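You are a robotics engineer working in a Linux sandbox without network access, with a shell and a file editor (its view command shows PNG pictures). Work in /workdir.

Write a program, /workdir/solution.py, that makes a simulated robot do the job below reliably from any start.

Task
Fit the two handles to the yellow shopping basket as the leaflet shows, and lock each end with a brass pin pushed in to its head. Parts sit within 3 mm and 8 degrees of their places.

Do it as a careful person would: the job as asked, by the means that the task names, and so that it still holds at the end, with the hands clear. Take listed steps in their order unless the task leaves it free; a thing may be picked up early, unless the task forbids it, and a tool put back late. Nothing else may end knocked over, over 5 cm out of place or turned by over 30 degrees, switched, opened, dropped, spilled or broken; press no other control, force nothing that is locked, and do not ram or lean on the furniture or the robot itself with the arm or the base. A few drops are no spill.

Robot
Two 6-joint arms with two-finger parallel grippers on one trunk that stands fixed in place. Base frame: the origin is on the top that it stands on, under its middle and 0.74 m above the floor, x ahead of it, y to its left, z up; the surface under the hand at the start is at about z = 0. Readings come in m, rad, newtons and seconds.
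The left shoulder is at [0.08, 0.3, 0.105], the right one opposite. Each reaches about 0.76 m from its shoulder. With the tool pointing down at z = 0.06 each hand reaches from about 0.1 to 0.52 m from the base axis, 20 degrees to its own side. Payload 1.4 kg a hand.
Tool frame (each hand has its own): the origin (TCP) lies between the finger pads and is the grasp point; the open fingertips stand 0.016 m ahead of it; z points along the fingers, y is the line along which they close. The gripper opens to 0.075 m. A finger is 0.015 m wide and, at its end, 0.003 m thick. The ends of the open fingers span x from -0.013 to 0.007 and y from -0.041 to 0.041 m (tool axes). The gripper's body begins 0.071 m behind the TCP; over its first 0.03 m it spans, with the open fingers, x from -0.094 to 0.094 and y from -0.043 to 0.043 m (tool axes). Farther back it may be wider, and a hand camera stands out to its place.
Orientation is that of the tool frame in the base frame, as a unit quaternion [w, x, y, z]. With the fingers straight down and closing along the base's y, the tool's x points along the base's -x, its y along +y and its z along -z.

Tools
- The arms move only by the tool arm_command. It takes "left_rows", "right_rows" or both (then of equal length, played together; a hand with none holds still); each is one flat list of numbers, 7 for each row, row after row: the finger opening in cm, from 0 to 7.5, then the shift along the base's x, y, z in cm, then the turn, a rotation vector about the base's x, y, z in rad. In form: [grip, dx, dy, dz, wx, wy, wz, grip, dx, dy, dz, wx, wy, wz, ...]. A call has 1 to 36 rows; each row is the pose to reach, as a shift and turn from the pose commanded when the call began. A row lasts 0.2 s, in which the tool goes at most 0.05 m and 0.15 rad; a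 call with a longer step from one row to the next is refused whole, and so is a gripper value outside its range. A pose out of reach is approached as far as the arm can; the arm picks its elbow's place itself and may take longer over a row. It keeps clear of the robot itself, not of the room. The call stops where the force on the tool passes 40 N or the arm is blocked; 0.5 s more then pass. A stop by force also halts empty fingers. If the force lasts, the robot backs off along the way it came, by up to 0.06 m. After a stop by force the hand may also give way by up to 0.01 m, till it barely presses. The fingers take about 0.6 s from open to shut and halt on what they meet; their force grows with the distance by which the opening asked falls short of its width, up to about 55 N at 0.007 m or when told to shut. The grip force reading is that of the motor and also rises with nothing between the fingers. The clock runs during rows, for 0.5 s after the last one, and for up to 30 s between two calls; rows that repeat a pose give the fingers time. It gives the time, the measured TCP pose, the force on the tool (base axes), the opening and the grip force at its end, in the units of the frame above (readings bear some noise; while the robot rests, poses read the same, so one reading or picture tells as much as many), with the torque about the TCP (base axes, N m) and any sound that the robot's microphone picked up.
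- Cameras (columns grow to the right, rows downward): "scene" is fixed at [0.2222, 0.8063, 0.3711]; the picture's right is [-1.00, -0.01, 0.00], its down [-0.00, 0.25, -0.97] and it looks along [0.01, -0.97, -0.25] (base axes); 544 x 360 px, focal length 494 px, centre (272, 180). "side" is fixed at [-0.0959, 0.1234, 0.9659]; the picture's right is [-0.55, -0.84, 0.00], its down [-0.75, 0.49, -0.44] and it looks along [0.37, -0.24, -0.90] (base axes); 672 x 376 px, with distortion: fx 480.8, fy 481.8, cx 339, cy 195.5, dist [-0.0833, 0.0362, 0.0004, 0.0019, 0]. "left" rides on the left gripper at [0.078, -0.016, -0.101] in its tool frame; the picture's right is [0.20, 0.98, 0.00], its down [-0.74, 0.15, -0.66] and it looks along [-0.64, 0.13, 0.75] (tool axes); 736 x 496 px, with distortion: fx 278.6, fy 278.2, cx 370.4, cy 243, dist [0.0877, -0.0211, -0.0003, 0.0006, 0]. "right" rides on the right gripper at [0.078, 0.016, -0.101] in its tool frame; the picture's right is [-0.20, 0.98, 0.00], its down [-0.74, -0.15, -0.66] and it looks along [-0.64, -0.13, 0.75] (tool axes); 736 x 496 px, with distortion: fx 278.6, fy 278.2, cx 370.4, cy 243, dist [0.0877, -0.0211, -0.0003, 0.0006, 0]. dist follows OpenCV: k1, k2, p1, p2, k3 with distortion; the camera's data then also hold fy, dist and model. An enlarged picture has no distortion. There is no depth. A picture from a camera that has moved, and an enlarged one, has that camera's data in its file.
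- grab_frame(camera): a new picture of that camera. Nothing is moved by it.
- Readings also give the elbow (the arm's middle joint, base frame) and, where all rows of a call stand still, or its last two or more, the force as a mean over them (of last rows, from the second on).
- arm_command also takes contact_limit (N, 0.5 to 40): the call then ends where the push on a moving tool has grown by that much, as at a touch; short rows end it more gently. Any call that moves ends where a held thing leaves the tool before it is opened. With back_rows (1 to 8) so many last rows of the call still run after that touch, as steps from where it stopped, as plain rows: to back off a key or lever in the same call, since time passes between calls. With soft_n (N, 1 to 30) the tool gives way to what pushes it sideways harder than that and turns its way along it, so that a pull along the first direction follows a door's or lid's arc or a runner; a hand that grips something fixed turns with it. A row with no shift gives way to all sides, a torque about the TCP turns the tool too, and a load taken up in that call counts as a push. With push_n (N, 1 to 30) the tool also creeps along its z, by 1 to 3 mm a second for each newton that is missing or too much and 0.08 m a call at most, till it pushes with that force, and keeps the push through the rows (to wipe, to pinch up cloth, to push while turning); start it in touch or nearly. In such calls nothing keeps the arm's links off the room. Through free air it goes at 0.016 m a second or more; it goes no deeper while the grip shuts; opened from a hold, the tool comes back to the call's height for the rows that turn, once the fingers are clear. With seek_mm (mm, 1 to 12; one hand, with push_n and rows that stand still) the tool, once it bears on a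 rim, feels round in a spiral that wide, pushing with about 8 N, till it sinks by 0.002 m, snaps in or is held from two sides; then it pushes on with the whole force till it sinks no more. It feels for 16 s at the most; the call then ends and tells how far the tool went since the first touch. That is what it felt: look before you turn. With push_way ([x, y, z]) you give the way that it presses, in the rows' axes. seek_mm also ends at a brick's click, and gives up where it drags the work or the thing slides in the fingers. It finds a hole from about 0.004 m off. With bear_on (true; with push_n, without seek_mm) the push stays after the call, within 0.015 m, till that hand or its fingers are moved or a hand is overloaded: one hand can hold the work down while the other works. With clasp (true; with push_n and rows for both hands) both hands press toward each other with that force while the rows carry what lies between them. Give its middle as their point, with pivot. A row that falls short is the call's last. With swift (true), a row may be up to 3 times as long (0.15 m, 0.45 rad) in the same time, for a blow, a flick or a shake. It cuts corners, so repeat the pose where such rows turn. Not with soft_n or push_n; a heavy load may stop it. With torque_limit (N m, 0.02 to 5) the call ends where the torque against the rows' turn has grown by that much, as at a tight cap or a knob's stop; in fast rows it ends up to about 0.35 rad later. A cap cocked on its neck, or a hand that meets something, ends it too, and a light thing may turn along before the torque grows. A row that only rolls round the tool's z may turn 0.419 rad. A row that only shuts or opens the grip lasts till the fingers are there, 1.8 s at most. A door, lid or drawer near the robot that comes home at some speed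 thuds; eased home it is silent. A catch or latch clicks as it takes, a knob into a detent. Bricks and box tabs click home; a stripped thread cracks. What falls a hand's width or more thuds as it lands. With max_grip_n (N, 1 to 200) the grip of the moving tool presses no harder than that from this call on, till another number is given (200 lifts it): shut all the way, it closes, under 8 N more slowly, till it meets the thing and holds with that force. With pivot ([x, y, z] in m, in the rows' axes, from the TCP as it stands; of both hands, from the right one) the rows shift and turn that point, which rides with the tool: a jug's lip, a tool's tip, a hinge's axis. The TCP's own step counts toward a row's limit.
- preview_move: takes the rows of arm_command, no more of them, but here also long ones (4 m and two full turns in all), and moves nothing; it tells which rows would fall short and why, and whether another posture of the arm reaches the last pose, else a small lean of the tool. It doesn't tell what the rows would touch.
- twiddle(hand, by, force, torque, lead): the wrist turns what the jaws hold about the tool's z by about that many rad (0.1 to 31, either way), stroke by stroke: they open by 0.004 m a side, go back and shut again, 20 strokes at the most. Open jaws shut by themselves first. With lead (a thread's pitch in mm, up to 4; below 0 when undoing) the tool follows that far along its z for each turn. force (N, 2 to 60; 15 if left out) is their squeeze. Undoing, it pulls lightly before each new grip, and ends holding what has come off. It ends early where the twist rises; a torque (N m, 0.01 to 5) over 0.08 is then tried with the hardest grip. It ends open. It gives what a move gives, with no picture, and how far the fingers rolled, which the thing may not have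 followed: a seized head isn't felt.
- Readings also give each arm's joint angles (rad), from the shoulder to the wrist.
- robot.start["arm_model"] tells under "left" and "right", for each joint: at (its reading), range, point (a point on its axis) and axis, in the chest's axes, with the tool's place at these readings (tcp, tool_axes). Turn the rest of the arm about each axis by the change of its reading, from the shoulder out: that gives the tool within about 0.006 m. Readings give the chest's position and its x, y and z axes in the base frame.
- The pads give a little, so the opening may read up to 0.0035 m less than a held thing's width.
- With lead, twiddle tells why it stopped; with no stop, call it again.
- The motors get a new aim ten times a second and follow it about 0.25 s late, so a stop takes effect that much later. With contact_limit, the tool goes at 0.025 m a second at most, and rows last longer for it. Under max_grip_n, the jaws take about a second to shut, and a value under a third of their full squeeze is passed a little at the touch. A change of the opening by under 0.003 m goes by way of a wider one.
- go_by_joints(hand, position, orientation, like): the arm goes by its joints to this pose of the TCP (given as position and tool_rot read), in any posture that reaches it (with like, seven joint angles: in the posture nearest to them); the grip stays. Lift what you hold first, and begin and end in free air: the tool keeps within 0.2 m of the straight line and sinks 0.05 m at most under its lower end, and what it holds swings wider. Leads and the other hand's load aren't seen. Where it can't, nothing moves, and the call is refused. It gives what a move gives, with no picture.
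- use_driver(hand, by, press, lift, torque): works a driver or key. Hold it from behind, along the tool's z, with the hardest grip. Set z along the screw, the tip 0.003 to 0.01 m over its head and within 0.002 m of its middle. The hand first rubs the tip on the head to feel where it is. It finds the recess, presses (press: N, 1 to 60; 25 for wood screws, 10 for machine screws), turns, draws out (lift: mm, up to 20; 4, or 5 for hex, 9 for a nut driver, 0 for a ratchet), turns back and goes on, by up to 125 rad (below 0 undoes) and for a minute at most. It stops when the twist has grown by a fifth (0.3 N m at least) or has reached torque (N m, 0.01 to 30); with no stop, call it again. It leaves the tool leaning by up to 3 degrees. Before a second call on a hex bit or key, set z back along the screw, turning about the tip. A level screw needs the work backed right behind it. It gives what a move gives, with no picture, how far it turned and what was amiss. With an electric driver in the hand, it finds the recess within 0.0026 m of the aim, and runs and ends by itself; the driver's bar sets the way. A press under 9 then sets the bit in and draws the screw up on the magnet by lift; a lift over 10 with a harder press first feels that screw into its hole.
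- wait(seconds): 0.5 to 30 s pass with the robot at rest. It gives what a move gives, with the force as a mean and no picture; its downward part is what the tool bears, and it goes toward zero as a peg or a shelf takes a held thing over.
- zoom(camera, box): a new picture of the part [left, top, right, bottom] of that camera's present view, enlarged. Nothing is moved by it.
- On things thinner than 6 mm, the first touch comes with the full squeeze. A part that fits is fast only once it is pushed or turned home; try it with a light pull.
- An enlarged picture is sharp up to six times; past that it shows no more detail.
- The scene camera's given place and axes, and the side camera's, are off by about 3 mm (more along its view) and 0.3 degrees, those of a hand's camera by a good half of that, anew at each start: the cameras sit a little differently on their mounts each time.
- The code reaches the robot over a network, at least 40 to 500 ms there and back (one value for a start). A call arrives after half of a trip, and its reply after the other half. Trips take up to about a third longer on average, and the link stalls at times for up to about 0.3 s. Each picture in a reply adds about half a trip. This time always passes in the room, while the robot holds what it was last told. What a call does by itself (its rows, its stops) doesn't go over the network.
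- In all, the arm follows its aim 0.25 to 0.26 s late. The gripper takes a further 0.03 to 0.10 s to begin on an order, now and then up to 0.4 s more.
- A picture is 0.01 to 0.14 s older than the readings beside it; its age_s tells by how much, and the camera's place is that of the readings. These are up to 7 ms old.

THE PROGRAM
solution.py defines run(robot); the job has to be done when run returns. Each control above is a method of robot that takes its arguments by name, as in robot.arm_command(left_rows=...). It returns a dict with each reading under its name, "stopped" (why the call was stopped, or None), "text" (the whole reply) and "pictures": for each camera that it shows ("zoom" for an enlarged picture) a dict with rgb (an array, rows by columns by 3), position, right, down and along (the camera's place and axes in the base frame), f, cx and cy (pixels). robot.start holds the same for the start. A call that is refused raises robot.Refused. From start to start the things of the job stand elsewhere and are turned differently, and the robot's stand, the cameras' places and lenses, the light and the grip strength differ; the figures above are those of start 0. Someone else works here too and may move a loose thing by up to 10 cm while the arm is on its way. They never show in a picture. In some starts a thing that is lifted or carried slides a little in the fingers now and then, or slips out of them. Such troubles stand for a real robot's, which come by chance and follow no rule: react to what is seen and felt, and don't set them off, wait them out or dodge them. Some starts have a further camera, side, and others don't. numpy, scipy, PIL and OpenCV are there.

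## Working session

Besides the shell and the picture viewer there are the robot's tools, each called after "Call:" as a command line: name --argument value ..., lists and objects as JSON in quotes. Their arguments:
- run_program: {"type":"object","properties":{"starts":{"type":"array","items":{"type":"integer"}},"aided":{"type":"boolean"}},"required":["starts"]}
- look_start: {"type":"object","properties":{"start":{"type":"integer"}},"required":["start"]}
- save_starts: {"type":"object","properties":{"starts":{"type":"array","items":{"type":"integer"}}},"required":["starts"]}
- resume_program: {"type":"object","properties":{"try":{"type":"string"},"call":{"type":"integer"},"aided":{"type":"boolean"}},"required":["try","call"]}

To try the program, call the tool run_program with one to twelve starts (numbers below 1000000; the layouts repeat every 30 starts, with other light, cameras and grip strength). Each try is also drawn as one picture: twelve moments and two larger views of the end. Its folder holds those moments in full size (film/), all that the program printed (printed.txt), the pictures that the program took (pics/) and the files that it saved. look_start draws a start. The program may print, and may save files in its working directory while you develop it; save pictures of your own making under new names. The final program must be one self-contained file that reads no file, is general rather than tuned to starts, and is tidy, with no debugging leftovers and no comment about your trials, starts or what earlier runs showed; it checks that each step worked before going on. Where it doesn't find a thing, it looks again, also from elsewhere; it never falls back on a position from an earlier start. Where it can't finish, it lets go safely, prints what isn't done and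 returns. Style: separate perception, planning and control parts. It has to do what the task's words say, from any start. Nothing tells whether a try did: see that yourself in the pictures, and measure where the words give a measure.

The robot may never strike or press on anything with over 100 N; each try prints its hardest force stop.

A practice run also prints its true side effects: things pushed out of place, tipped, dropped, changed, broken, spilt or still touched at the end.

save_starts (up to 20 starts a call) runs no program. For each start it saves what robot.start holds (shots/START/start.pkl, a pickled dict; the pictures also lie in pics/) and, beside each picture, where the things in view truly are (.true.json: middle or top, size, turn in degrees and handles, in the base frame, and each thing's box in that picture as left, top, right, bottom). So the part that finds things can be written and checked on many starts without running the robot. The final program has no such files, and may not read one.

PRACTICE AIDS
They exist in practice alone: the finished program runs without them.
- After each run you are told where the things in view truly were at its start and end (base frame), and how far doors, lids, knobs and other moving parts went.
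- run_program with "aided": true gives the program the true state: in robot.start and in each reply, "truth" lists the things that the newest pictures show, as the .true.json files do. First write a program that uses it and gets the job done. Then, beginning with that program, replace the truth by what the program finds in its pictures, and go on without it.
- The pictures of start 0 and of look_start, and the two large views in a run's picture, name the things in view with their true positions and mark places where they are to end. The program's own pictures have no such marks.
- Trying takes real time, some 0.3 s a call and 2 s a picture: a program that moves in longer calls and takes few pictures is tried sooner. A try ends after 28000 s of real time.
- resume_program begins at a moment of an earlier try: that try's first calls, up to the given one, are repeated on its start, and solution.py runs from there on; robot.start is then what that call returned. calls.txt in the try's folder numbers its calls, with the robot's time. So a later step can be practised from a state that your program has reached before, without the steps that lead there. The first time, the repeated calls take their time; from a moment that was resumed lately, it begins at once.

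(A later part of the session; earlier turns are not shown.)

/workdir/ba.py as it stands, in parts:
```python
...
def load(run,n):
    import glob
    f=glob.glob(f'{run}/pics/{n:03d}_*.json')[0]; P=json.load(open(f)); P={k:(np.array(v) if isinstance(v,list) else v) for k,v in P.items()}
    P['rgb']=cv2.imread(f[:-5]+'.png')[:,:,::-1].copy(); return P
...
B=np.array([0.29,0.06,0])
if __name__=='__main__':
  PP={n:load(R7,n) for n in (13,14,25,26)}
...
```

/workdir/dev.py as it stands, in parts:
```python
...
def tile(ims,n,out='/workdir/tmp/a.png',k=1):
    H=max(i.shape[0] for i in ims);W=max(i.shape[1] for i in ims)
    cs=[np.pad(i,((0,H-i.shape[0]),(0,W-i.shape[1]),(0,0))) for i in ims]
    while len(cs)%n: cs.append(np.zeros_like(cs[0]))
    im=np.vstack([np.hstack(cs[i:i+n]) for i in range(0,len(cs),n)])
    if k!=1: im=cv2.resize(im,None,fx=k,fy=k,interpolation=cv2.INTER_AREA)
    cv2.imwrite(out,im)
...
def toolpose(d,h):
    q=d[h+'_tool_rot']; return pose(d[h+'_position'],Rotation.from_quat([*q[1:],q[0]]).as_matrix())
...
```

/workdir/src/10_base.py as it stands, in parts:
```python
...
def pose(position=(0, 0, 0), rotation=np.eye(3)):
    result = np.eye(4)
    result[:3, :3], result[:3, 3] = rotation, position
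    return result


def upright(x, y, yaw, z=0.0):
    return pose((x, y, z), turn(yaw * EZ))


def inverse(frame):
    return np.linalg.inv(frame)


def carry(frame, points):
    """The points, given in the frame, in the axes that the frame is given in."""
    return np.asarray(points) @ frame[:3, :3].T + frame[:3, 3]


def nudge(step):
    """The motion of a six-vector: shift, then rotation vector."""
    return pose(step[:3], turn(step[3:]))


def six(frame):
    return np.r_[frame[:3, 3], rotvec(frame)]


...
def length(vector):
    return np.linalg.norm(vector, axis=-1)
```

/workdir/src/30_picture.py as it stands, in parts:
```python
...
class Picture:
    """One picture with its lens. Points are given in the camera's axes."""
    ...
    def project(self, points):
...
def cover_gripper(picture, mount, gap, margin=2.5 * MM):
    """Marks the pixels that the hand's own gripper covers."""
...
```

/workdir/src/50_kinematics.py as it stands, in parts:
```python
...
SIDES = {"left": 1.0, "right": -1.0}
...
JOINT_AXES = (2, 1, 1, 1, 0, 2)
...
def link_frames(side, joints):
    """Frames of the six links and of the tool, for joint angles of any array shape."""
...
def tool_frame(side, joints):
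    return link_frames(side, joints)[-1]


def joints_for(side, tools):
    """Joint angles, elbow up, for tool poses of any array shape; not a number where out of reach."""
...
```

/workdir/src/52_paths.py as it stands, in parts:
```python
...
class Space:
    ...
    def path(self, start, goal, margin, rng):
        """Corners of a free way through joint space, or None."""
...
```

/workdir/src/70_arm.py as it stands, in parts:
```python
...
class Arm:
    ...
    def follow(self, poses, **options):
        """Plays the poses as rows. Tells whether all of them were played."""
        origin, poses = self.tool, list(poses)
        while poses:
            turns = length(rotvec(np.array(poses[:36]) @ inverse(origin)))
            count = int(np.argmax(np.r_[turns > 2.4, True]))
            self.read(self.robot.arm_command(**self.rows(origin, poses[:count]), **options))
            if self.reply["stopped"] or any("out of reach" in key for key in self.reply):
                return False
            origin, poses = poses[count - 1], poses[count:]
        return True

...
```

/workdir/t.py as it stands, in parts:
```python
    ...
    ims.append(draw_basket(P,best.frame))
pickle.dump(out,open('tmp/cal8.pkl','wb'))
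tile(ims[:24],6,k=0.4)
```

```bash
cd /workdir; cat >> dev.py <<'E'
def loadrun(run):
    """log entries of a run, with 'file' set on those that took a picture"""
    run=glob.glob(f'/workdir/runs/{run:03d}_*')[0] if isinstance(run,int) else run
    L=pickle.load(open(run+'/dump.pkl','rb'))
    F=[f for f in sorted(glob.glob(run+'/pics/*.json'),key=lambda f:int(os.path.basename(f).split('_')[0])) if not os.path.basename(f).startswith('000') and 'true' not in f]
    E=[e for e in L if e['name'] in('grab_frame','zoom')]
    F=F[len(F)-len(E):]
    for e,f in zip(E,F): e['file']=f
    return L
def entrypic(e):
    f=e['file']; P=json.load(open(f)); P['rgb']=cv2.imread(f[:-5]+'.png')[:,:,::-1].copy(); P=Picture(P); h=e['kw']['camera']; P.h=h
    if h in SIDES:
        P.tool=toolpose(e['read'],h); P.mount=inverse(P.tool)@P.place; P.gap=e['read'][h+'_finger_gap']; cover_gripper(P,P.mount,P.gap)
    return P
E
sed -i "s/^L=pickle.*/L=loadrun(8)/; s/    h=e\['kw'\]\['camera'\]; P=loadpic.*/    h=e['kw']['camera']; P=entrypic(e); tool=P.tool; mount=P.mount/" t.py; time python3 t.py
```

```text
8 left False 0.95 342 [ 0.8 -7.7  4.  -2.  -2.1  0.2] [-0.7  -0.31  1.69  1.41 -0.07 -1.51]
11 left False 0.98 307 [ 1.2 -9.7  3.2 -2.8 -1.4  0.8] [-0.68  0.06  1.63  1.37 -0.24 -1.87]
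14 left False 0.94 331 [ 0.2 -7.4  6.8 -2.4 -1.9  0.8] [-0.8  -0.31  1.69  1.39  0.02 -1.8 ]
17 left False 0.92 273 [ 0.9 -9.   9.5 -1.7 -3.2  0.1] [-1.32  0.08  1.72  1.36  0.5  -1.46]
20 left False 0.99 333 [-0.9 -8.1  5.3 -0.4 -3.8  0.6] [-1.45 -0.42  2.26  0.94  0.65 -1.05]
23 left False 0.99 229 [ 2.6 -6.8  3.1 -2.2 -2.1  0.3] [-0.22 -0.57  2.08  1.25 -0.51 -1.28]
26 left False 0.83 109 [ 3.8 -4.8  3.2 -2.4 -2.3  0.1] [ 0.07 -0.53  2.23  1.24 -0.82 -1.04]
29 left False 0.97 292 [ 5.3  0.9  1.8  1.7 -0.3  1.9] [-0.75 -0.03  1.64  1.33 -0.    1.51]
32 left False 0.89 236 [ 2.9  3.5 -1.   2.1 -0.1  1.9] [-0.38 -0.13  1.68  1.38 -0.4   1.79]
35 left False 0.96 319 [ 3.1  6.2 -1.7  2.9 -0.3  1.8] [ 0.01 -0.52  1.95  1.39 -0.7   1.85]
38 left False 0.97 298 [ 8.1 -1.5  2.7  1.5 -0.3  2.5] [-0.94 -0.1   1.81  1.19  0.26  1.59]
41 left False 0.90 269 [ 4.3  5.2 -1.6  2.5 -1.6  0.6] [-0.41  0.24  1.58  1.35 -0.39  1.06]
45 left False 0.98 321 [ 2.5 -6.9 -0.9  1.8 -3.3  0.9] [-1.49 -0.41  2.08  1.21  0.63 -0.13]
48 left False 0.98 236 [ 2.5 -5.9  2.4 -2.7 -0.6  1.4] [-0.15 -0.2   1.83  1.4  -0.59 -1.98]
51 left False 0.97 305 [ 1.2 -9.5  1.7 -1.1 -2.9  0.1] [-0.95 -0.27  2.12  0.84  0.04 -1.23]
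55 left False 0.98 316 [ 1.7 -6.5  4.4 -1.5 -2.6  0.2] [-0.5  -0.52  1.81  1.42 -0.21 -1.25]
58 left False 0.94 215 [ 8.6 -4.6  3.4  1.6  0.1  3.3] [-1.21  0.09  1.75  1.28  0.63  1.69]
61 left False 0.98 373 [ 0.3  5.4 -6.6  3.1 -0.1  2.1] [ 0.13 -0.07  1.99  1.38 -0.86  1.9 ]
67 left False 0.99 227 [ 5.3 -3.5  0.6 -1.6 -2.7 -0.6] [-0.13 -0.21  1.92  1.31 -0.68 -0.66]
70 left False 0.98 353 [-0.8 -5.9  4.  -0.3 -3.3  0.2] [-1.23 -0.57  1.87  1.43  0.37 -0.92]
73 left False 0.98 215 [ 9.6 -4.6 -1.8  2.2 -2.4  1.6] [-1.03 -0.33  2.14  0.81  0.35  0.57]
76 left False 0.95 315 [ 6.3  3.8 -1.5  1.8 -2.6 -0.2] [-0.33  0.18  1.64  1.32 -0.52  0.61]
82 right False 0.91 318 [-0.7 -1.6  2.5 -1.4 -0.8  1.5] [ 1.15 -0.09  1.56  1.2  -0.16 -1.69]
85 right False 0.92 267 [ 0.6 -4.2  3.1 -1.8 -0.9  1.2] [ 0.86  0.29  1.36  1.25  0.14 -1.49]
88 right False 0.92 293 [-0.1 -1.7  2.2 -1.4 -0.8  1.4] [ 1.11 -0.07  1.89  0.83 -0.24 -1.6 ]
92 right False 0.95 300 [ 7.6 -0.2 -1.8  1.1 -1.7  0.7] [1.02 0.13 1.54 1.13 0.06 1.24]
97 right False 0.94 307 [-1.5 -1.3  3.  -1.2 -0.4  1.7] [ 1.23 -0.1   1.45  1.32 -0.18 -1.92]
100 right False 0.96 193 [ 4.4 -1.2 -2.7  1.3 -1.9  0.4] [0.45 0.06 1.58 1.32 0.63 0.98]
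104 right False 0.96 233 [ 7.5  0.4 -4.2  1.4 -1.5  1.1] [ 0.73 -0.35  1.99  0.93  0.3   1.57]
107 right False 0.97 271 [ 6.5 -0.2 -3.2  1.6 -1.4  1.2] [0.76 0.28 1.37 1.3  0.42 1.63]
111 right False 0.96 272 [ 6.7 -2.  -2.4  0.6 -2.1  0.5] [ 1.21  0.13  1.7   0.91 -0.23  0.79]
114 right False 0.96 334 [-2.6 -2.9  2.3 -1.3 -1.3  0.8] [ 0.66 -0.41  1.96  1.    0.43 -0.94]
117 right False 0.96 273 [-3.1 -1.4  4.8 -1.4 -0.7  1.2] [ 0.51 -0.09  1.51  1.35  0.57 -1.42]
121 right False 0.96 288 [ 6.  -2.6 -2.5  0.4 -2.2  0.5] [ 1.17  0.15  1.66  0.92 -0.2   0.62]
124 right False 0.94 182 [-0.2 -0.8 -1.6  0.3 -2.2 -0.2] [-0.07 -0.36  2.15  1.41  1.02  0.31]
127 right False 0.93 309 [ 3.6  1.7  4.8 -1.2 -0.9  1.6] [ 0.29 -0.16  2.19  0.73  0.92 -1.86]
131 right False 0.89 214 [-1.7  0.2  4.4 -1.3 -0.2  1.9] [ 0.7   0.09  1.36  1.35  0.36 -1.94]
134 right False 0.95 289 [ 0.  -3.7  1.3 -1.6 -1.3  1. ] [ 1.02  0.03  1.58  1.12 -0.04 -1.14]
137 right False 0.89 225 [ 2.5 -0.9  4.6 -1.5 -0.8  1.2] [ 0.52  0.2   1.36  1.39  0.59 -1.77]
141 right False 0.90 300 [ 6.4 -2.6 -1.5  0.5 -2.3  0.5] [ 1.14  0.4   1.26  1.25 -0.13  0.72]
145 right False 0.90 244 [ 0.4 -3.3  3.1 -1.6 -0.9  1.1] [ 0.92  0.12  1.26  1.4   0.12 -1.54]
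149 right False 0.95 304 [-1.8  0.3  4.4 -1.1 -1.6  0.5] [-0.02 -0.38  2.02  1.4   1.02 -0.87]
152 right False 0.92 290 [ 3.   1.   4.9 -1.5 -1.2  1.3] [ 0.27  0.04  1.91  1.04  0.95 -1.52]
155 right False 0.96 288 [-1.8 -4.6  0.  -1.2 -1.9  0.4] [ 0.52 -0.35  1.67  1.39  0.53 -0.46]
real	0m49.704s
user	0m37.063s
sys	0m1.742s
```

```bash
cd /workdir; cat > t2.py <<'E'
from dev import *
D=pickle.load(open('tmp/cal8.pkl','rb')); L=loadrun(8)
B=upright(.29,.06,0)
def torques(side,q):
    F=link_frames(side,q)
    ms=[(1,carry(F[1],(0,0,.13)),1.3),(2,carry(F[2],(.12,0,.055)),1.0),(3,carry(F[3],(.04,0,-.05)),.46),(4,carry(F[4],(0,0,0)),.35),(5,carry(F[6],(-.04,0,-.11)),.75)]
    return np.array([sum(np.cross(c-F[j][:3,3],(0,0,-9.81*m))@F[j][:3,JOINT_AXES[j]] for k,c,m in ms if k>=j) for j in range(6)])
for h in SIDES:
    s=SIDES[h]; E=[d for d in D if d['h']==h]
    for d in E:
        d['j']=joints_for(s,d['tool']); d['tau']=torques(s,d['j'])
        prev=[e for e in L if e['n']<d['n'] and e['name']=='arm_command']
        d['dir']=np.sign(d['j']-joints_for(s,toolpose(prev[-2]['read'],h)))
    def res(x,mode):
        r=[]
        for d in E:
            dq=x[:6].copy()
            if 'flex' in mode: dq+=x[12:18]*d['tau']
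            if 'lash' in mode: dq+=x[18:24]*np.tanh(d['tau']/0.05)
            if 'dir' in mode: dq+=x[24:30]*d['dir']
            if 'scale' in mode: dq+=x[30:36]*d['j']
            base=nudge(x[36:42]) if 'base' in mode else np.eye(4)
            cam=base@tool_frame(s,d['j']+dq)@d['mount']@nudge(x[6:12])
            e=six(inverse(d['fit'])@inverse(cam)@B)
            r.append(np.r_[e[:3]*1e3,e[3:]*57.3*3])
        return np.r_[np.ravel(r),x*1.0]
    for mode in ('','flex','flex lash','flex dir','flex scale','flex base','flex lash dir scale base'):
        o=least_squares(res,np.zeros(42),args=(mode,)); r=o.fun[:-42].reshape(-1,6)
        print(h,repr(mode),'rms mm',r[:,:3].std(0).round(2),'deg',(r[:,3:].std(0)/3).round(2))
        x=o.x; print('   off',np.degrees(x[:6]).round(2),'mount',(x[6:9]*1e3).round(1),np.degrees(x[9:12]).round(2))
        for k,n in enumerate(('flex','lash','dir','scale','base')):
            if n in mode: print('   ',n,np.degrees(x[12+6*k:18+6*k]).round(2))
    print(np.array([d['tau'] for d in E]).round(2)[:8])
E
time python3 t2.py
```

```text
left '' rms mm [0.83 0.7  0.64] deg [0.22 0.29 0.19]
   off [  1.68   0.12   0.33   0.71  -2.96 -39.11] mount [-74.9  11.1  13.7] [ -0.08  23.43 -26.87]
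left 'flex' rms mm [0.61 0.73 0.69] deg [0.19 0.22 0.18]
   off [  1.6    0.07   0.75   0.01  -2.91 -21.05] mount [-39.    1.    2.3] [ -0.1   11.61 -13.33]
    flex [-0.    0.    0.02  0.32 -1.08 -3.03]
left 'flex lash' rms mm [0.57 0.68 0.7 ] deg [0.17 0.22 0.18]
   off [  1.6    0.03   0.37   0.04  -2.9  -21.65] mount [-40.2   1.2   2.5] [ -0.11  12.   -13.79]
    flex [ 0.    0.    0.02  0.33 -1.93 -0.64]
    lash [-0.    0.03  0.37 -0.03  0.19 -0.15]
left 'flex dir' rms mm [0.56 0.67 0.68] deg [0.2  0.22 0.13]
   off [  1.61   0.11   0.93  -0.06  -2.93 -21.48] mount [-39.9   1.4   2.2] [ -0.1   11.89 -13.66]
    flex [-0.    0.   -0.01  0.34 -0.96 -4.71]
    dir [-0.08  0.01  0.01 -0.    0.01 -0.01]
left 'flex scale' rms mm [0.62 0.7  0.65] deg [0.18 0.21 0.18]
   off [  1.6    0.12  -0.28  -0.85  -2.91 -24.43] mount [-45.9   2.8   3.2] [ -0.05  13.82 -15.87]
    flex [ 0.   -0.    0.16  0.37  1.05 -3.83]
    scale [-0.01  0.19  0.21  0.58  0.84 -0.01]
left 'flex base' rms mm [0.46 0.57 0.29] deg [0.14 0.12 0.13]
   off [ 0.51  0.3   0.79  0.4  -3.22 -5.94] mount [-7.9 -1.4 -0.4] [-0.06  2.23 -2.69]
    flex [ 0.    0.03 -0.02  0.37  0.18  4.23]
    base [ 0.46  0.11 -0.27  0.12 -1.13  0.38]
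left 'flex lash dir scale base' rms mm [0.28 0.34 0.25] deg [0.14 0.12 0.06]
   off [ 0.58  0.69 -0.05 -0.27 -3.21 -5.54] mount [-6.7 -1.4 -0.4] [-0.07  1.91 -2.33]
    flex [-0.   -0.14  0.13  0.52 -0.1   0.55]
    lash [ 0.    0.69 -0.05  0.04  0.18  0.14]
    dir [-0.15 -0.01 -0.01 -0.03 -0.   -0.01]
    scale [ 0.1   1.47  0.11  0.35  0.06 -0.01]
    base [ 0.48  0.07 -0.2   0.   -1.21  0.44]
[[ 0.    2.71  5.22  0.65  0.    0.01]
 [ 0.    5.86  5.38  0.32  0.07  0.  ]
 [ 0.    2.76  5.26  0.68 -0.03  0.01]
 [ 0.    5.93  5.28  0.15 -0.23  0.  ]
 [ 0.    2.36  5.76  0.62 -0.25  0.02]
 [ 0.    1.03  5.51  0.69  0.16  0.01]
 [ 0.    1.34  5.51  0.43  0.28 -0.01]
 [ 0.    5.2   5.45  0.47  0.03 -0.01]]
right '' rms mm [0.83 0.55 0.62] deg [0.16 0.16 0.16]
   off [ 0.16 -0.3   0.92 -0.55 -1.43 46.65] mount [95.1 26.6 21.6] [ -0.06 -31.89  36.39]
right 'flex' rms mm [0.73 0.44 0.53] deg [0.14 0.17 0.12]
   off [ 0.17 -0.74  1.97 -0.72 -1.42 27.55] mount [61.6  8.9  6.8] [ -0.03 -19.37  22.08]
    flex [ 0.    0.05 -0.18  0.41  0.5   9.44]
right 'flex lash' rms mm [0.75 0.42 0.5 ] deg [0.13 0.16 0.13]
   off [ 0.18 -0.39  1.01 -0.86 -1.44 24.59] mount [55.8  6.9  5.1] [ -0.04 -17.43  19.85]
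    flex [-0.    0.05 -0.18  0.42  0.12 -4.77]
    lash [ 0.   -0.39  1.01  0.12  0.09  0.72]
right 'flex dir' rms mm [0.5  0.4  0.49] deg [0.13 0.19 0.07]
   off [ 0.22 -0.75  1.65 -0.89 -1.43 28.02] mount [62.5  9.6  6.7] [ -0.05 -19.68  22.44]
    flex [-0.    0.06 -0.11  0.47  0.38  5.68]
    dir [-0.12 -0.02 -0.01  0.02 -0.06 -0.04]
right 'flex scale' rms mm [0.6  0.41 0.5 ] deg [0.12 0.2  0.12]
   off [ 0.21 -1.76  1.45 -1.84 -1.5  19.49] mount [45.5  4.9  1.9] [ -0.01 -14.12  16.07]
    flex [-0.    0.22 -0.    0.55  1.36  7.68]
    scale [ 0.05 -1.4  -0.07  0.59  0.44 -0.02]
right 'flex base' rms mm [0.53 0.41 0.42] deg [0.13 0.12 0.12]
   off [ 0.2  -0.54 -0.19  0.43 -1.28  3.52] mount [12.4  1.1 -1.9] [-0.04 -3.82  4.23]
    flex [ 0.    0.03  0.04 -0.02  0.37  9.71]
    base [ 0.07 -0.08 -0.42 -0.08 -0.38  0.22]
right 'flex lash dir scale base' rms mm [0.28 0.21 0.38] deg [0.11 0.11 0.06]
   off [ 0.21 -0.56  0.43  0.24 -1.32  2.47] mount [10.2  1.2 -1.9] [-0.08 -3.13  3.45]
    flex [-0.    0.14 -0.14 -0.01 -1.07  0.13]
    lash [-0.   -0.56  0.43  0.55  0.14  0.21]
    dir [-0.12 -0.   -0.   -0.01 -0.04 -0.01]
    scale [ 0.04 -0.88 -0.06 -0.29 -0.27 -0.04]
    base [ 0.06 -0.08 -0.42 -0.07 -0.36  0.22]
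[[ 0.    4.87  5.57  0.8   0.03  0.01]
 [ 0.    7.93  5.54  0.5  -0.08  0.01]
 [ 0.    5.4   5.98  0.85  0.06  0.01]
 [ 0.    6.77  5.69  0.65  0.   -0.01]
 [ 0.    4.43  5.3   0.83  0.04  0.01]
 [ 0.    5.93  5.42  0.41 -0.22  0.01]
 [ 0.    3.12  5.94  0.92 -0.08 -0.02]
 [ 0.    7.74  5.48  0.45 -0.14 -0.01]]
real	2m18.203s
user	1m48.494s
sys	0m0.579s
```

```bash
cd /workdir; ls shots/4 shots/4/pics; cat summ.py; python3 -c "
import json;print(json.dumps(json.load(open('shots/4/pics/000_side.true.json')))[:1500])"
```

```text
shots/4:
pics
start.pkl

shots/4/pics:
000_left.json
000_left.png
000_left.true.json
000_right.json
000_right.png
000_right.true.json
000_scene.json
000_scene.png
000_scene.true.json
000_side.json
000_side.png
000_side.true.json
import json,pickle,glob
for s in range(30):
    try: t=json.load(open(f'shots/{s}/pics/000_scene.true.json'))['things']
    except: continue
    d=pickle.load(open(f'shots/{s}/start.pkl','rb'))
    print('==',s,list(d['pictures']),d['left_position'],d['right_position'], d.get('chest position'))
    for x in t:
        if any(k in x['name'] for k in ('basket','pin','holder')):
            print('   ',x['name'],x['centre'],x['size'],x['yaw'],x['tilt'])
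    print('    others:',sorted(set(x['name'] for x in t if not any(k in x['name'] for k in ('basket','pin','holder')))))
{"time_s": 0.0, "things": [{"name": "shopping basket", "centre": [0.29, 0.06, 0.055], "size": [0.179, 0.214, 0.11], "yaw": -90.0, "tilt": 0, "foot_top_z": [0.0, 0.11], "box": [279, 96, 369, 208]}, {"name": "basket handle", "centre": [0.232, 0.252, 0.065], "size": [0.007, 0.114, 0.119], "yaw": -105.0, "tilt": 0, "foot_top_z": [0.005, 0.124], "box": [231, 162, 251, 217]}, {"name": "brass pin", "centre": [0.179, 0.183, 0.006], "size": [0.011, 0.011, 0.031], "yaw": 66.0, "tilt": 90, "foot_top_z": [0.0, 0.011], "box": [275, 206, 282, 219]}, {"name": "brass pin", "centre": [0.356, 0.186, 0.006], "size": [0.011, 0.011, 0.031], "yaw": -8.0, "tilt": 90, "foot_top_z": [0.0, 0.011], "box": [263, 137, 276, 142]}, {"name": "basket handle", "centre": [0.191, -0.13, 0.065], "size": [0.007, 0.114, 0.119], "yaw": -96.0, "tilt": 0, "foot_top_z": [0.005, 0.124], "box": [410, 159, 423, 215]}, {"name": "brass pin", "centre": [0.1, 0.061, 0.006], "size": [0.011, 0.011, 0.031], "yaw": 173.0, "tilt": 90, "foot_top_z": [0.0, 0.011], "box": [328, 238, 342, 242]}, {"name": "brass pin", "centre": [0.328, -0.09, 0.006], "size": [0.011, 0.011, 0.031], "yaw": 86.0, "tilt": 90, "foot_top_z": [0.0, 0.011], "box": [384, 130, 388, 143]}, {"name": "wing nut", "centre": [0.325, 0.395, 0.01], "size": [0.038, 0.015, 0.02], "yaw": -20.0, "tilt": 0, "foot_top_z": [0.0, 0.02]}, {"name": "strap guide", "centre": [0.265, 0.37, 0.017], "size": [0.014, 0.022, 0.033], "yaw": -90.0, "tilt": 0, "foot_top_z": [0.0, 0.033]}, 
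```

```bash
cd /workdir; cat > layouts.py <<'E'
from dev import *
def alltruth(s):
    out=[]
    for f in glob.glob(f'shots/{s}/pics/*.true.json'):
        for x in json.load(open(f))['things']:
            if not any(y['name']==x['name'] and y['centre']==x['centre'] for y in out): out.append(x)
    return out
if __name__=='__main__':
  ims=[]
  for s in range(30):
    t=alltruth(s); k=520
    im=np.full((320,520,3),255,np.uint8)
    px=lambda p:np.c_[260-np.asarray(p)[...,1]*k,300-np.asarray(p)[...,0]*k]
    def rect(f,hx,hy,col,th=1): cv2.polylines(im,[(px(carry(f,[(hx,hy,0),(hx,-hy,0),(-hx,-hy,0),(-hx,hy,0)]))*16).astype(np.int32)],True,col,th,cv2.LINE_AA,4)
    for y in(-.3,.3): rect(upright(.06,y,0),.04,.04,(0,0,0))
    cv2.circle(im,(260,300),26,(0,0,0))
    for x in t:
        f=upright(*x['centre'][:2],np.radians(x['yaw'])); h=np.array(x['size'])/2
        if x['name']=='shopping basket':
            g=f@upright(0,0,np.pi/2); rect(g,.107,.072,(0,170,220),2)
            for a in(-.05,.05):
                for b in(-.08,.08): rect(g@pose((a,b,0)),.012,.009,(0,0,255))
        elif x['name']=='brass pin': rect(f,.0155 if x['tilt'] else .005,.005,(255,0,0),2)
        elif x['name']=='basket handle': rect(f,h[0],h[1],(0,60,140),2)
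        else: rect(f,h[0],h[1],(130,130,130))
    cv2.putText(im,str(s),(5,25),0,.8,(0,0,0),2); cv2.rectangle(im,(0,0),(519,319),(0,0,0))
    ims.append(im)
  tile(ims[:15],3,'tmp/l0.png'); tile(ims[15:],3,'tmp/l1.png')
E
python3 layouts.py
```

```text
(no output)
```

View /workdir/tmp/l0.png

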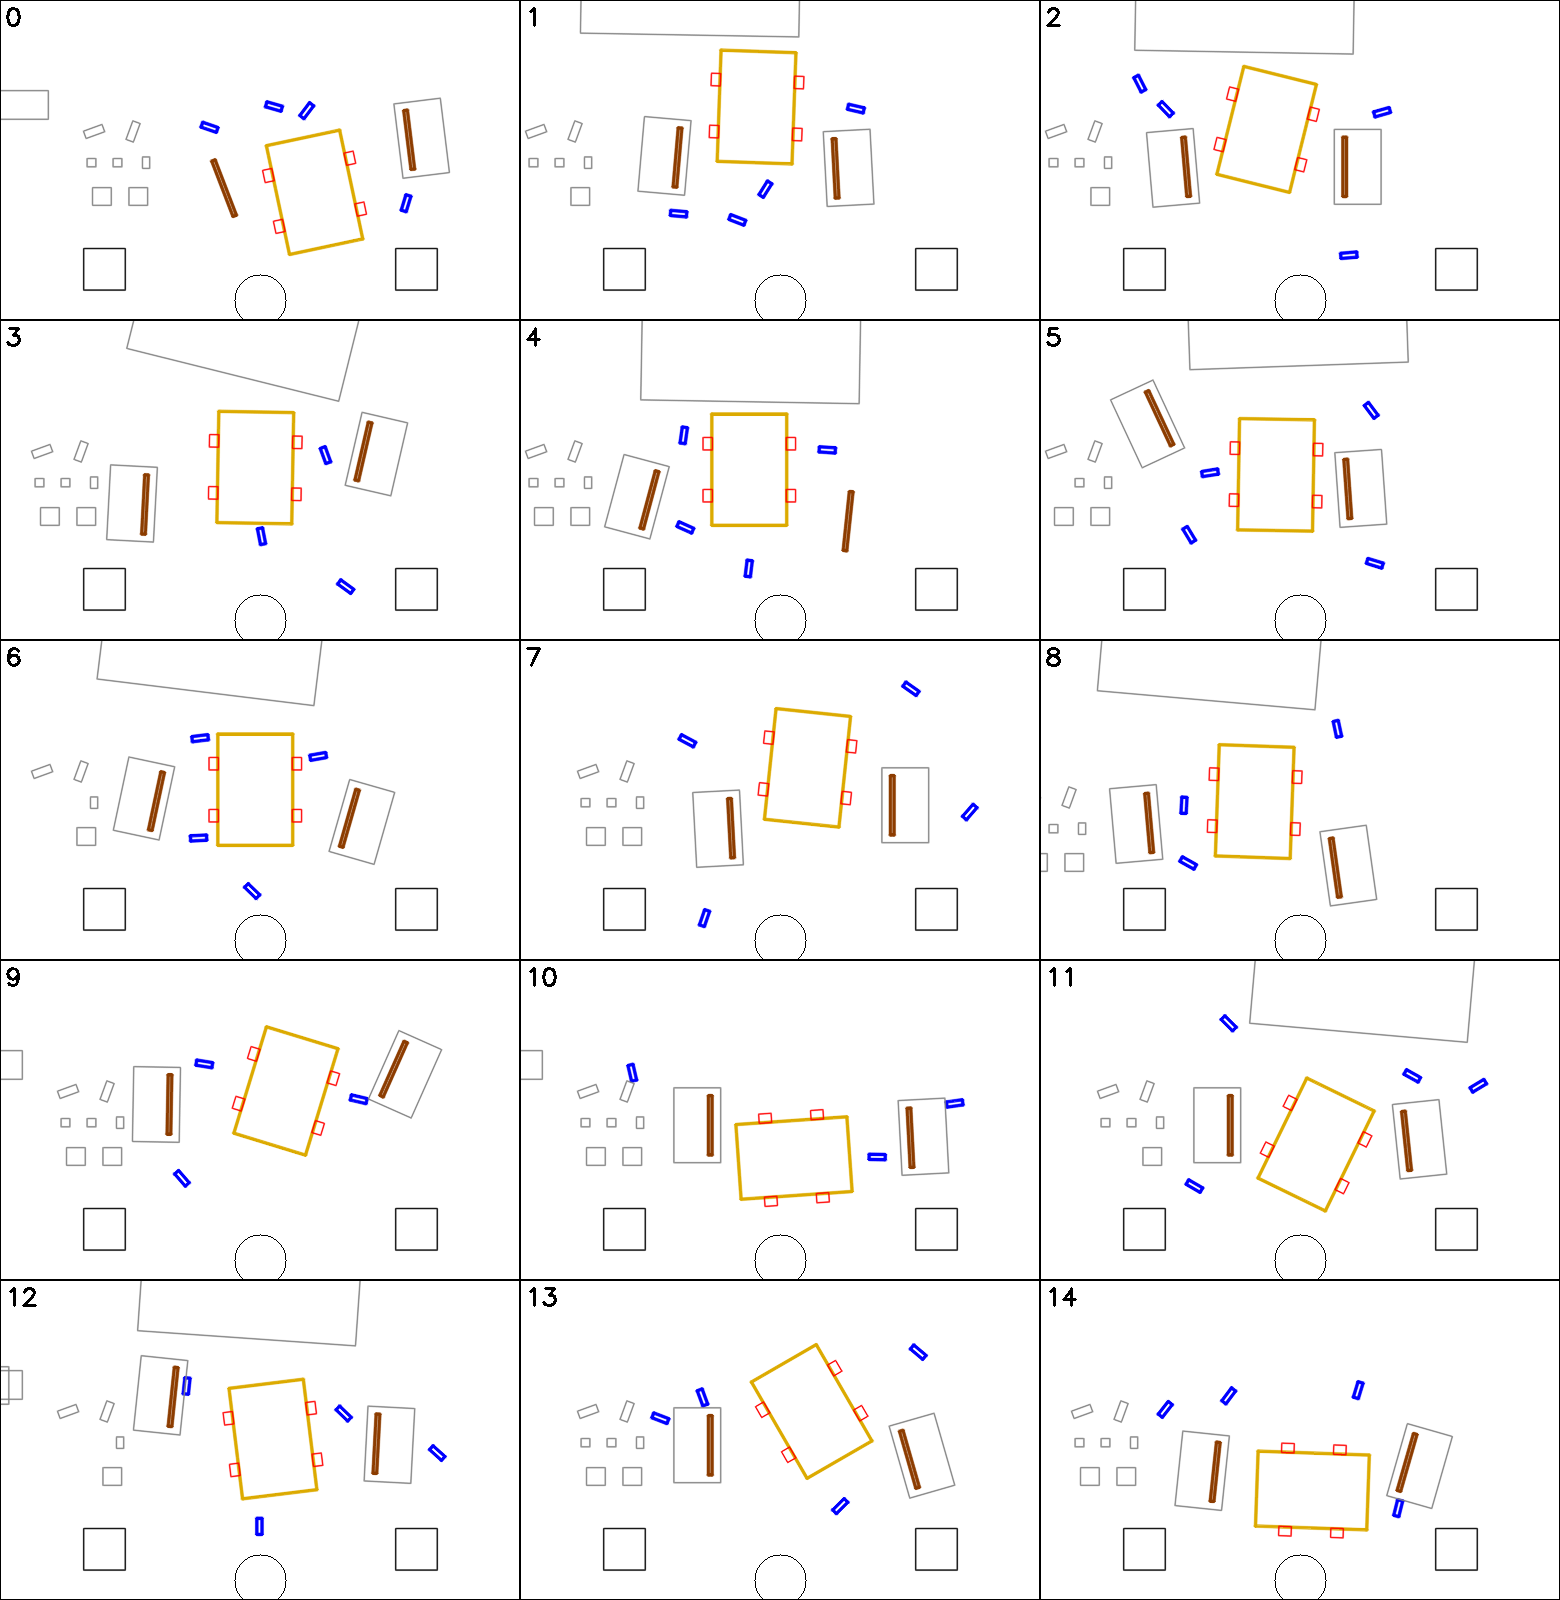

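View /workdir/tmp/l1.png

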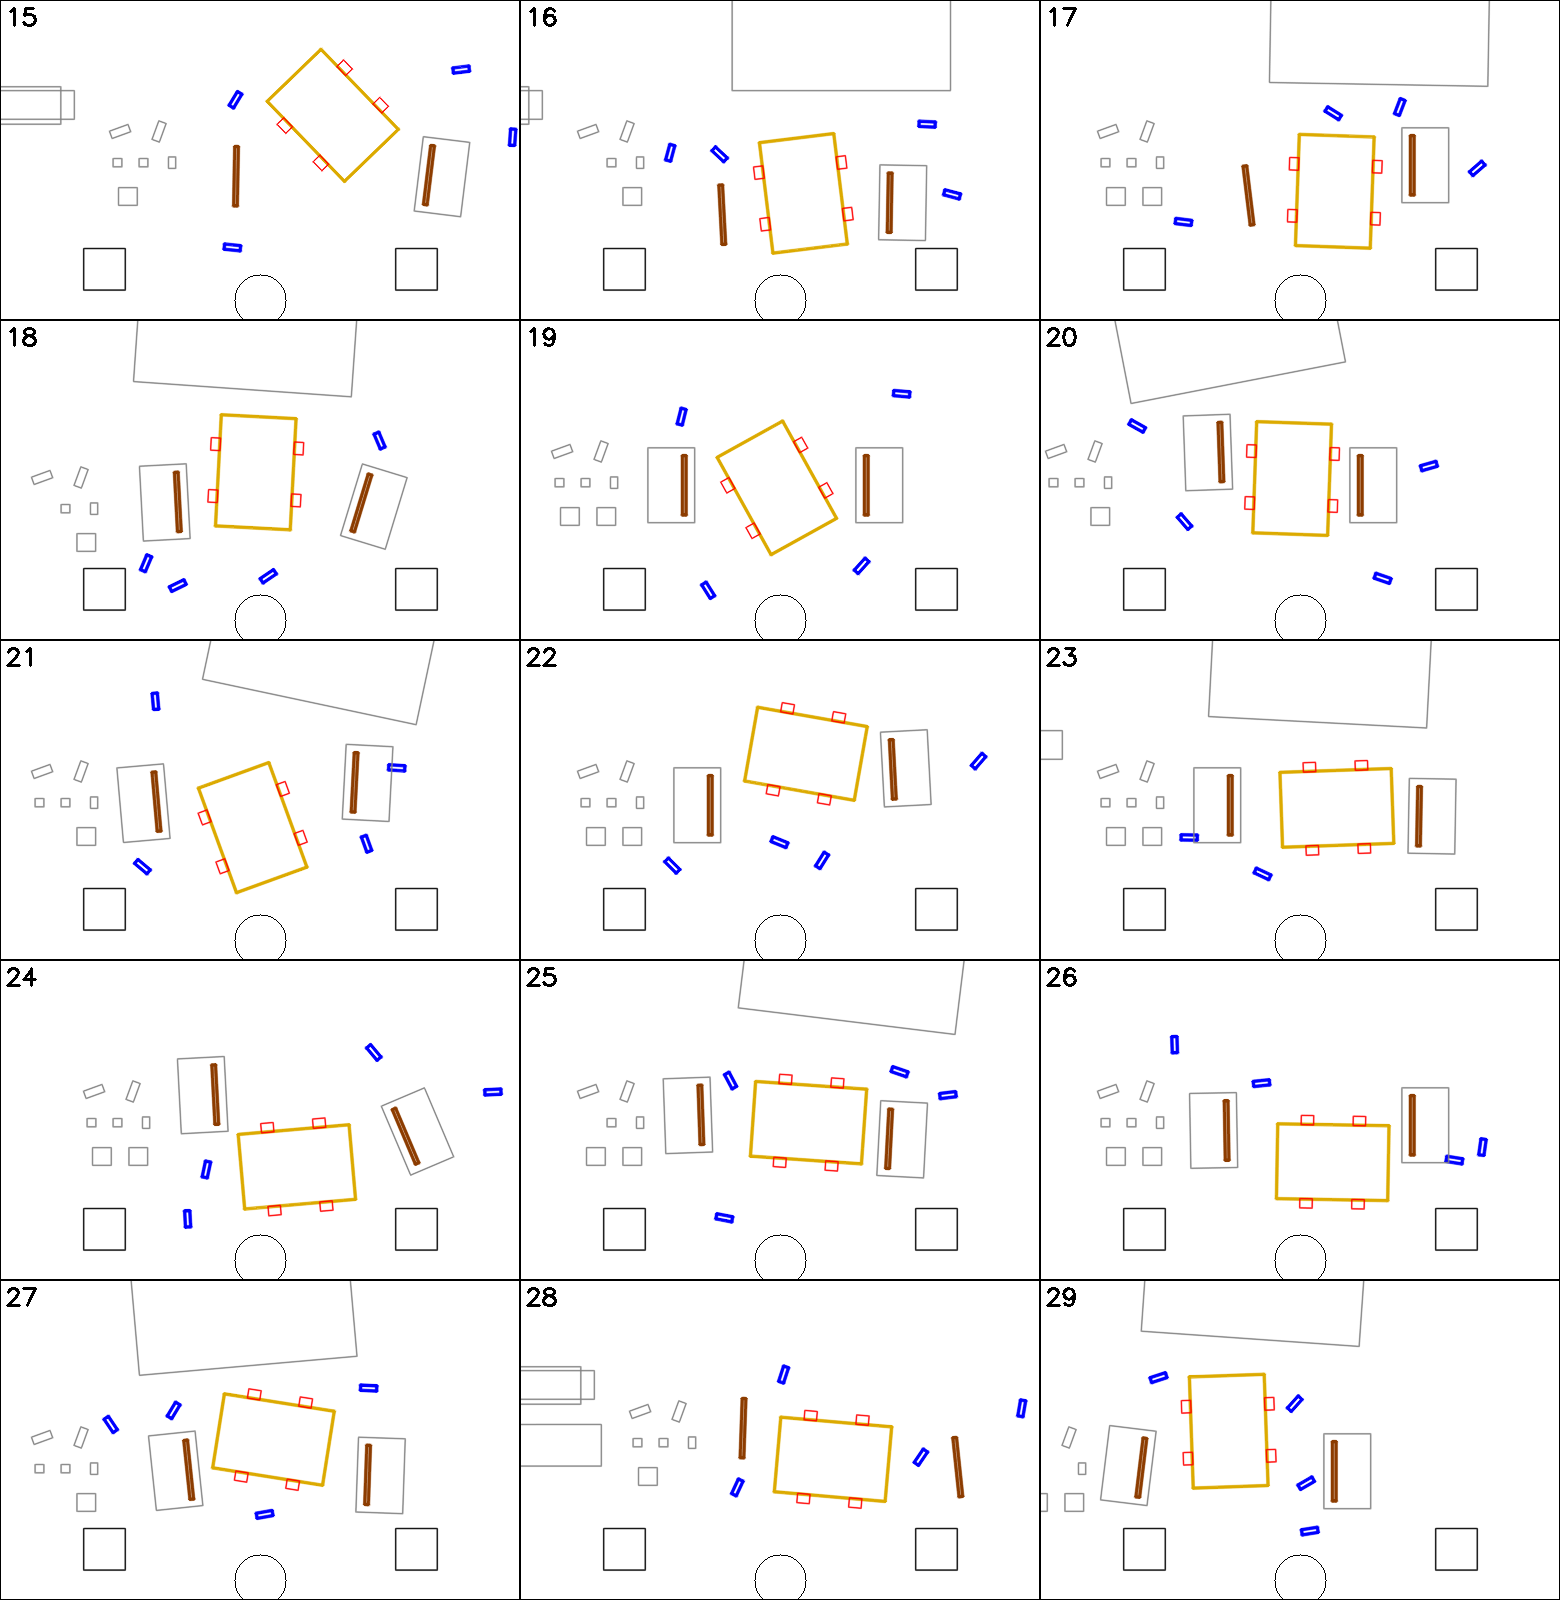

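```bash
cd /workdir; python3 -c "
from layouts import *
for s in range(30):
    t=alltruth(s); P=[x for x in t if x['name']=='brass pin']
    print(s,len(P),[(x['centre'],x['yaw'],x['tilt']) for x in P if x['centre'][2]!=0.006 or x['tilt']!=90], [(x['centre'],x['tilt']) for x in t if x['name'] in('basket handle',) and (x['tilt'] or x['centre'][2]!=.065)])
for s in (12,21,23,26,10):
    print(s,[(x['name'][-6:],x['centre'],x['yaw'],x['size']) for x in alltruth(s) if 'pin' in x['name'] or 'holder' in x['name']])
"
```

```text
0 4 [] []
1 4 [] []
2 4 [] []
3 3 [] []
4 4 [] []
5 4 [] []
6 4 [] []
7 4 [] []
8 3 [] []
9 3 [] []
10 3 [([0.302, -0.335, 0.005], 98.0, 90)] []
11 4 [] []
12 4 [([0.374, 0.142, 0.022], 174.0, 4)] []
13 4 [] []
14 4 [([0.139, -0.188, 0.005], 166.0, 90)] []
15 4 [] []
16 4 [] []
17 4 [] []
18 4 [] []
19 4 [] []
20 4 [] []
21 4 [([0.332, -0.262, 0.005], 86.0, 90)] []
22 4 [([0.154, -0.08, 0.005], 148.0, 90)] []
23 2 [] []
24 4 [] []
25 4 [] []
26 4 [([0.193, -0.296, 0.005], -99.0, 90)] []
27 4 [] []
28 4 [] []
29 4 [] []
12 [('basket', [0.272, -0.024, 0.055], -83.0, [0.179, 0.214, 0.11]), ('ss pin', [0.104, 0.002, 0.006], -180.0, [0.011, 0.011, 0.031]), ('ss pin', [0.374, 0.142, 0.022], 174.0, [0.011, 0.011, 0.031]), ('ss pin', [0.321, -0.16, 0.006], -134.0, [0.011, 0.011, 0.031]), ('ss pin', [0.245, -0.34, 0.006], 48.0, [0.011, 0.011, 0.031]), ('holder', [0.356, 0.192, 0.012], -96.0, [0.09, 0.144, 0.024]), ('holder', [0.261, -0.248, 0.012], -93.0, [0.09, 0.144, 0.024])]
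21 [('basket', [0.217, 0.015, 0.055], 110.0, [0.179, 0.214, 0.11]), ('ss pin', [0.142, 0.227, 0.006], 50.0, [0.011, 0.011, 0.031]), ('ss pin', [0.46, 0.202, 0.006], -175.0, [0.011, 0.011, 0.031]), ('ss pin', [0.186, -0.204, 0.006], 20.0, [0.011, 0.011, 0.031]), ('ss pin', [0.332, -0.262, 0.005], 86.0, [0.011, 0.011, 0.031]), ('holder', [0.303, -0.206, 0.012], -93.0, [0.09, 0.144, 0.024]), ('holder', [0.264, 0.225, 0.012], -85.0, [0.09, 0.144, 0.024])]
23 [('basket', [0.255, -0.07, 0.055], 2.0, [0.179, 0.214, 0.11]), ('ss pin', [0.128, 0.073, 0.006], -115.0, [0.011, 0.011, 0.031]), ('ss pin', [0.198, 0.214, 0.006], -91.0, [0.011, 0.011, 0.031]), ('holder', [0.239, -0.253, 0.012], -91.0, [0.09, 0.144, 0.024]), ('holder', [0.26, 0.16, 0.012], -90.0, [0.09, 0.144, 0.024])]
26 [('basket', [0.189, -0.062, 0.055], 179.0, [0.179, 0.214, 0.11]), ('ss pin', [0.341, 0.075, 0.006], 96.0, [0.011, 0.011, 0.031]), ('ss pin', [0.415, 0.242, 0.006], -178.0, [0.011, 0.011, 0.031]), ('ss pin', [0.193, -0.296, 0.005], -99.0, [0.011, 0.011, 0.031]), ('ss pin', [0.218, -0.35, 0.006], -8.0, [0.011, 0.011, 0.031]), ('holder', [0.26, -0.24, 0.012], -90.0, [0.09, 0.144, 0.024]), ('holder', [0.25, 0.167, 0.012], -89.0, [0.09, 0.144, 0.024])]
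10 [('basket', [0.197, -0.026, 0.055], 4.0, [0.179, 0.214, 0.11]), ('ss pin', [0.361, 0.285, 0.006], 13.0, [0.011, 0.011, 0.031]), ('ss pin', [0.199, -0.186, 0.006], 89.0, [0.011, 0.011, 0.031]), ('ss pin', [0.302, -0.335, 0.005], 98.0, [0.011, 0.011, 0.031]), ('holder', [0.238, -0.275, 0.012], -87.0, [0.09, 0.144, 0.024]), ('holder', [0.26, 0.16, 0.012], -90.0, [0.09, 0.144, 0.024])]
```

```bash
cd /workdir; python3 -c "
from layouts import *
ims=[]
for s,c in ((12,(.374,.142,.02)),(21,(.332,-.262,.01)),(23,(.198,.214,.01)),(26,(.193,-.296,.01))):
    for f in sorted(glob.glob(f'shots/{s}/pics/000_*.png')):
        P=json.load(open(f[:-4]+'.json')); im=cv2.imread(f); P['rgb']=im; P=Picture(P)
        u,v=P.project(carry(inverse(P.place),np.array([c])))[0]
        if 0<u<P.width and 0<v<P.height:
            r=int(max(25,P.focal[0]*.07/length(P.place[:3,3]-c)))
            x=cv2.resize(cv2.getRectSubPix(im,(2*r,2*r),(u,v)),(400,400),interpolation=cv2.INTER_CUBIC); cv2.putText(x,f'{s} '+f[-9:-4],(5,20),0,.6,(255,255,255),1); ims.append(x)
tile(ims,4)
"
```

```text
(no output)
```

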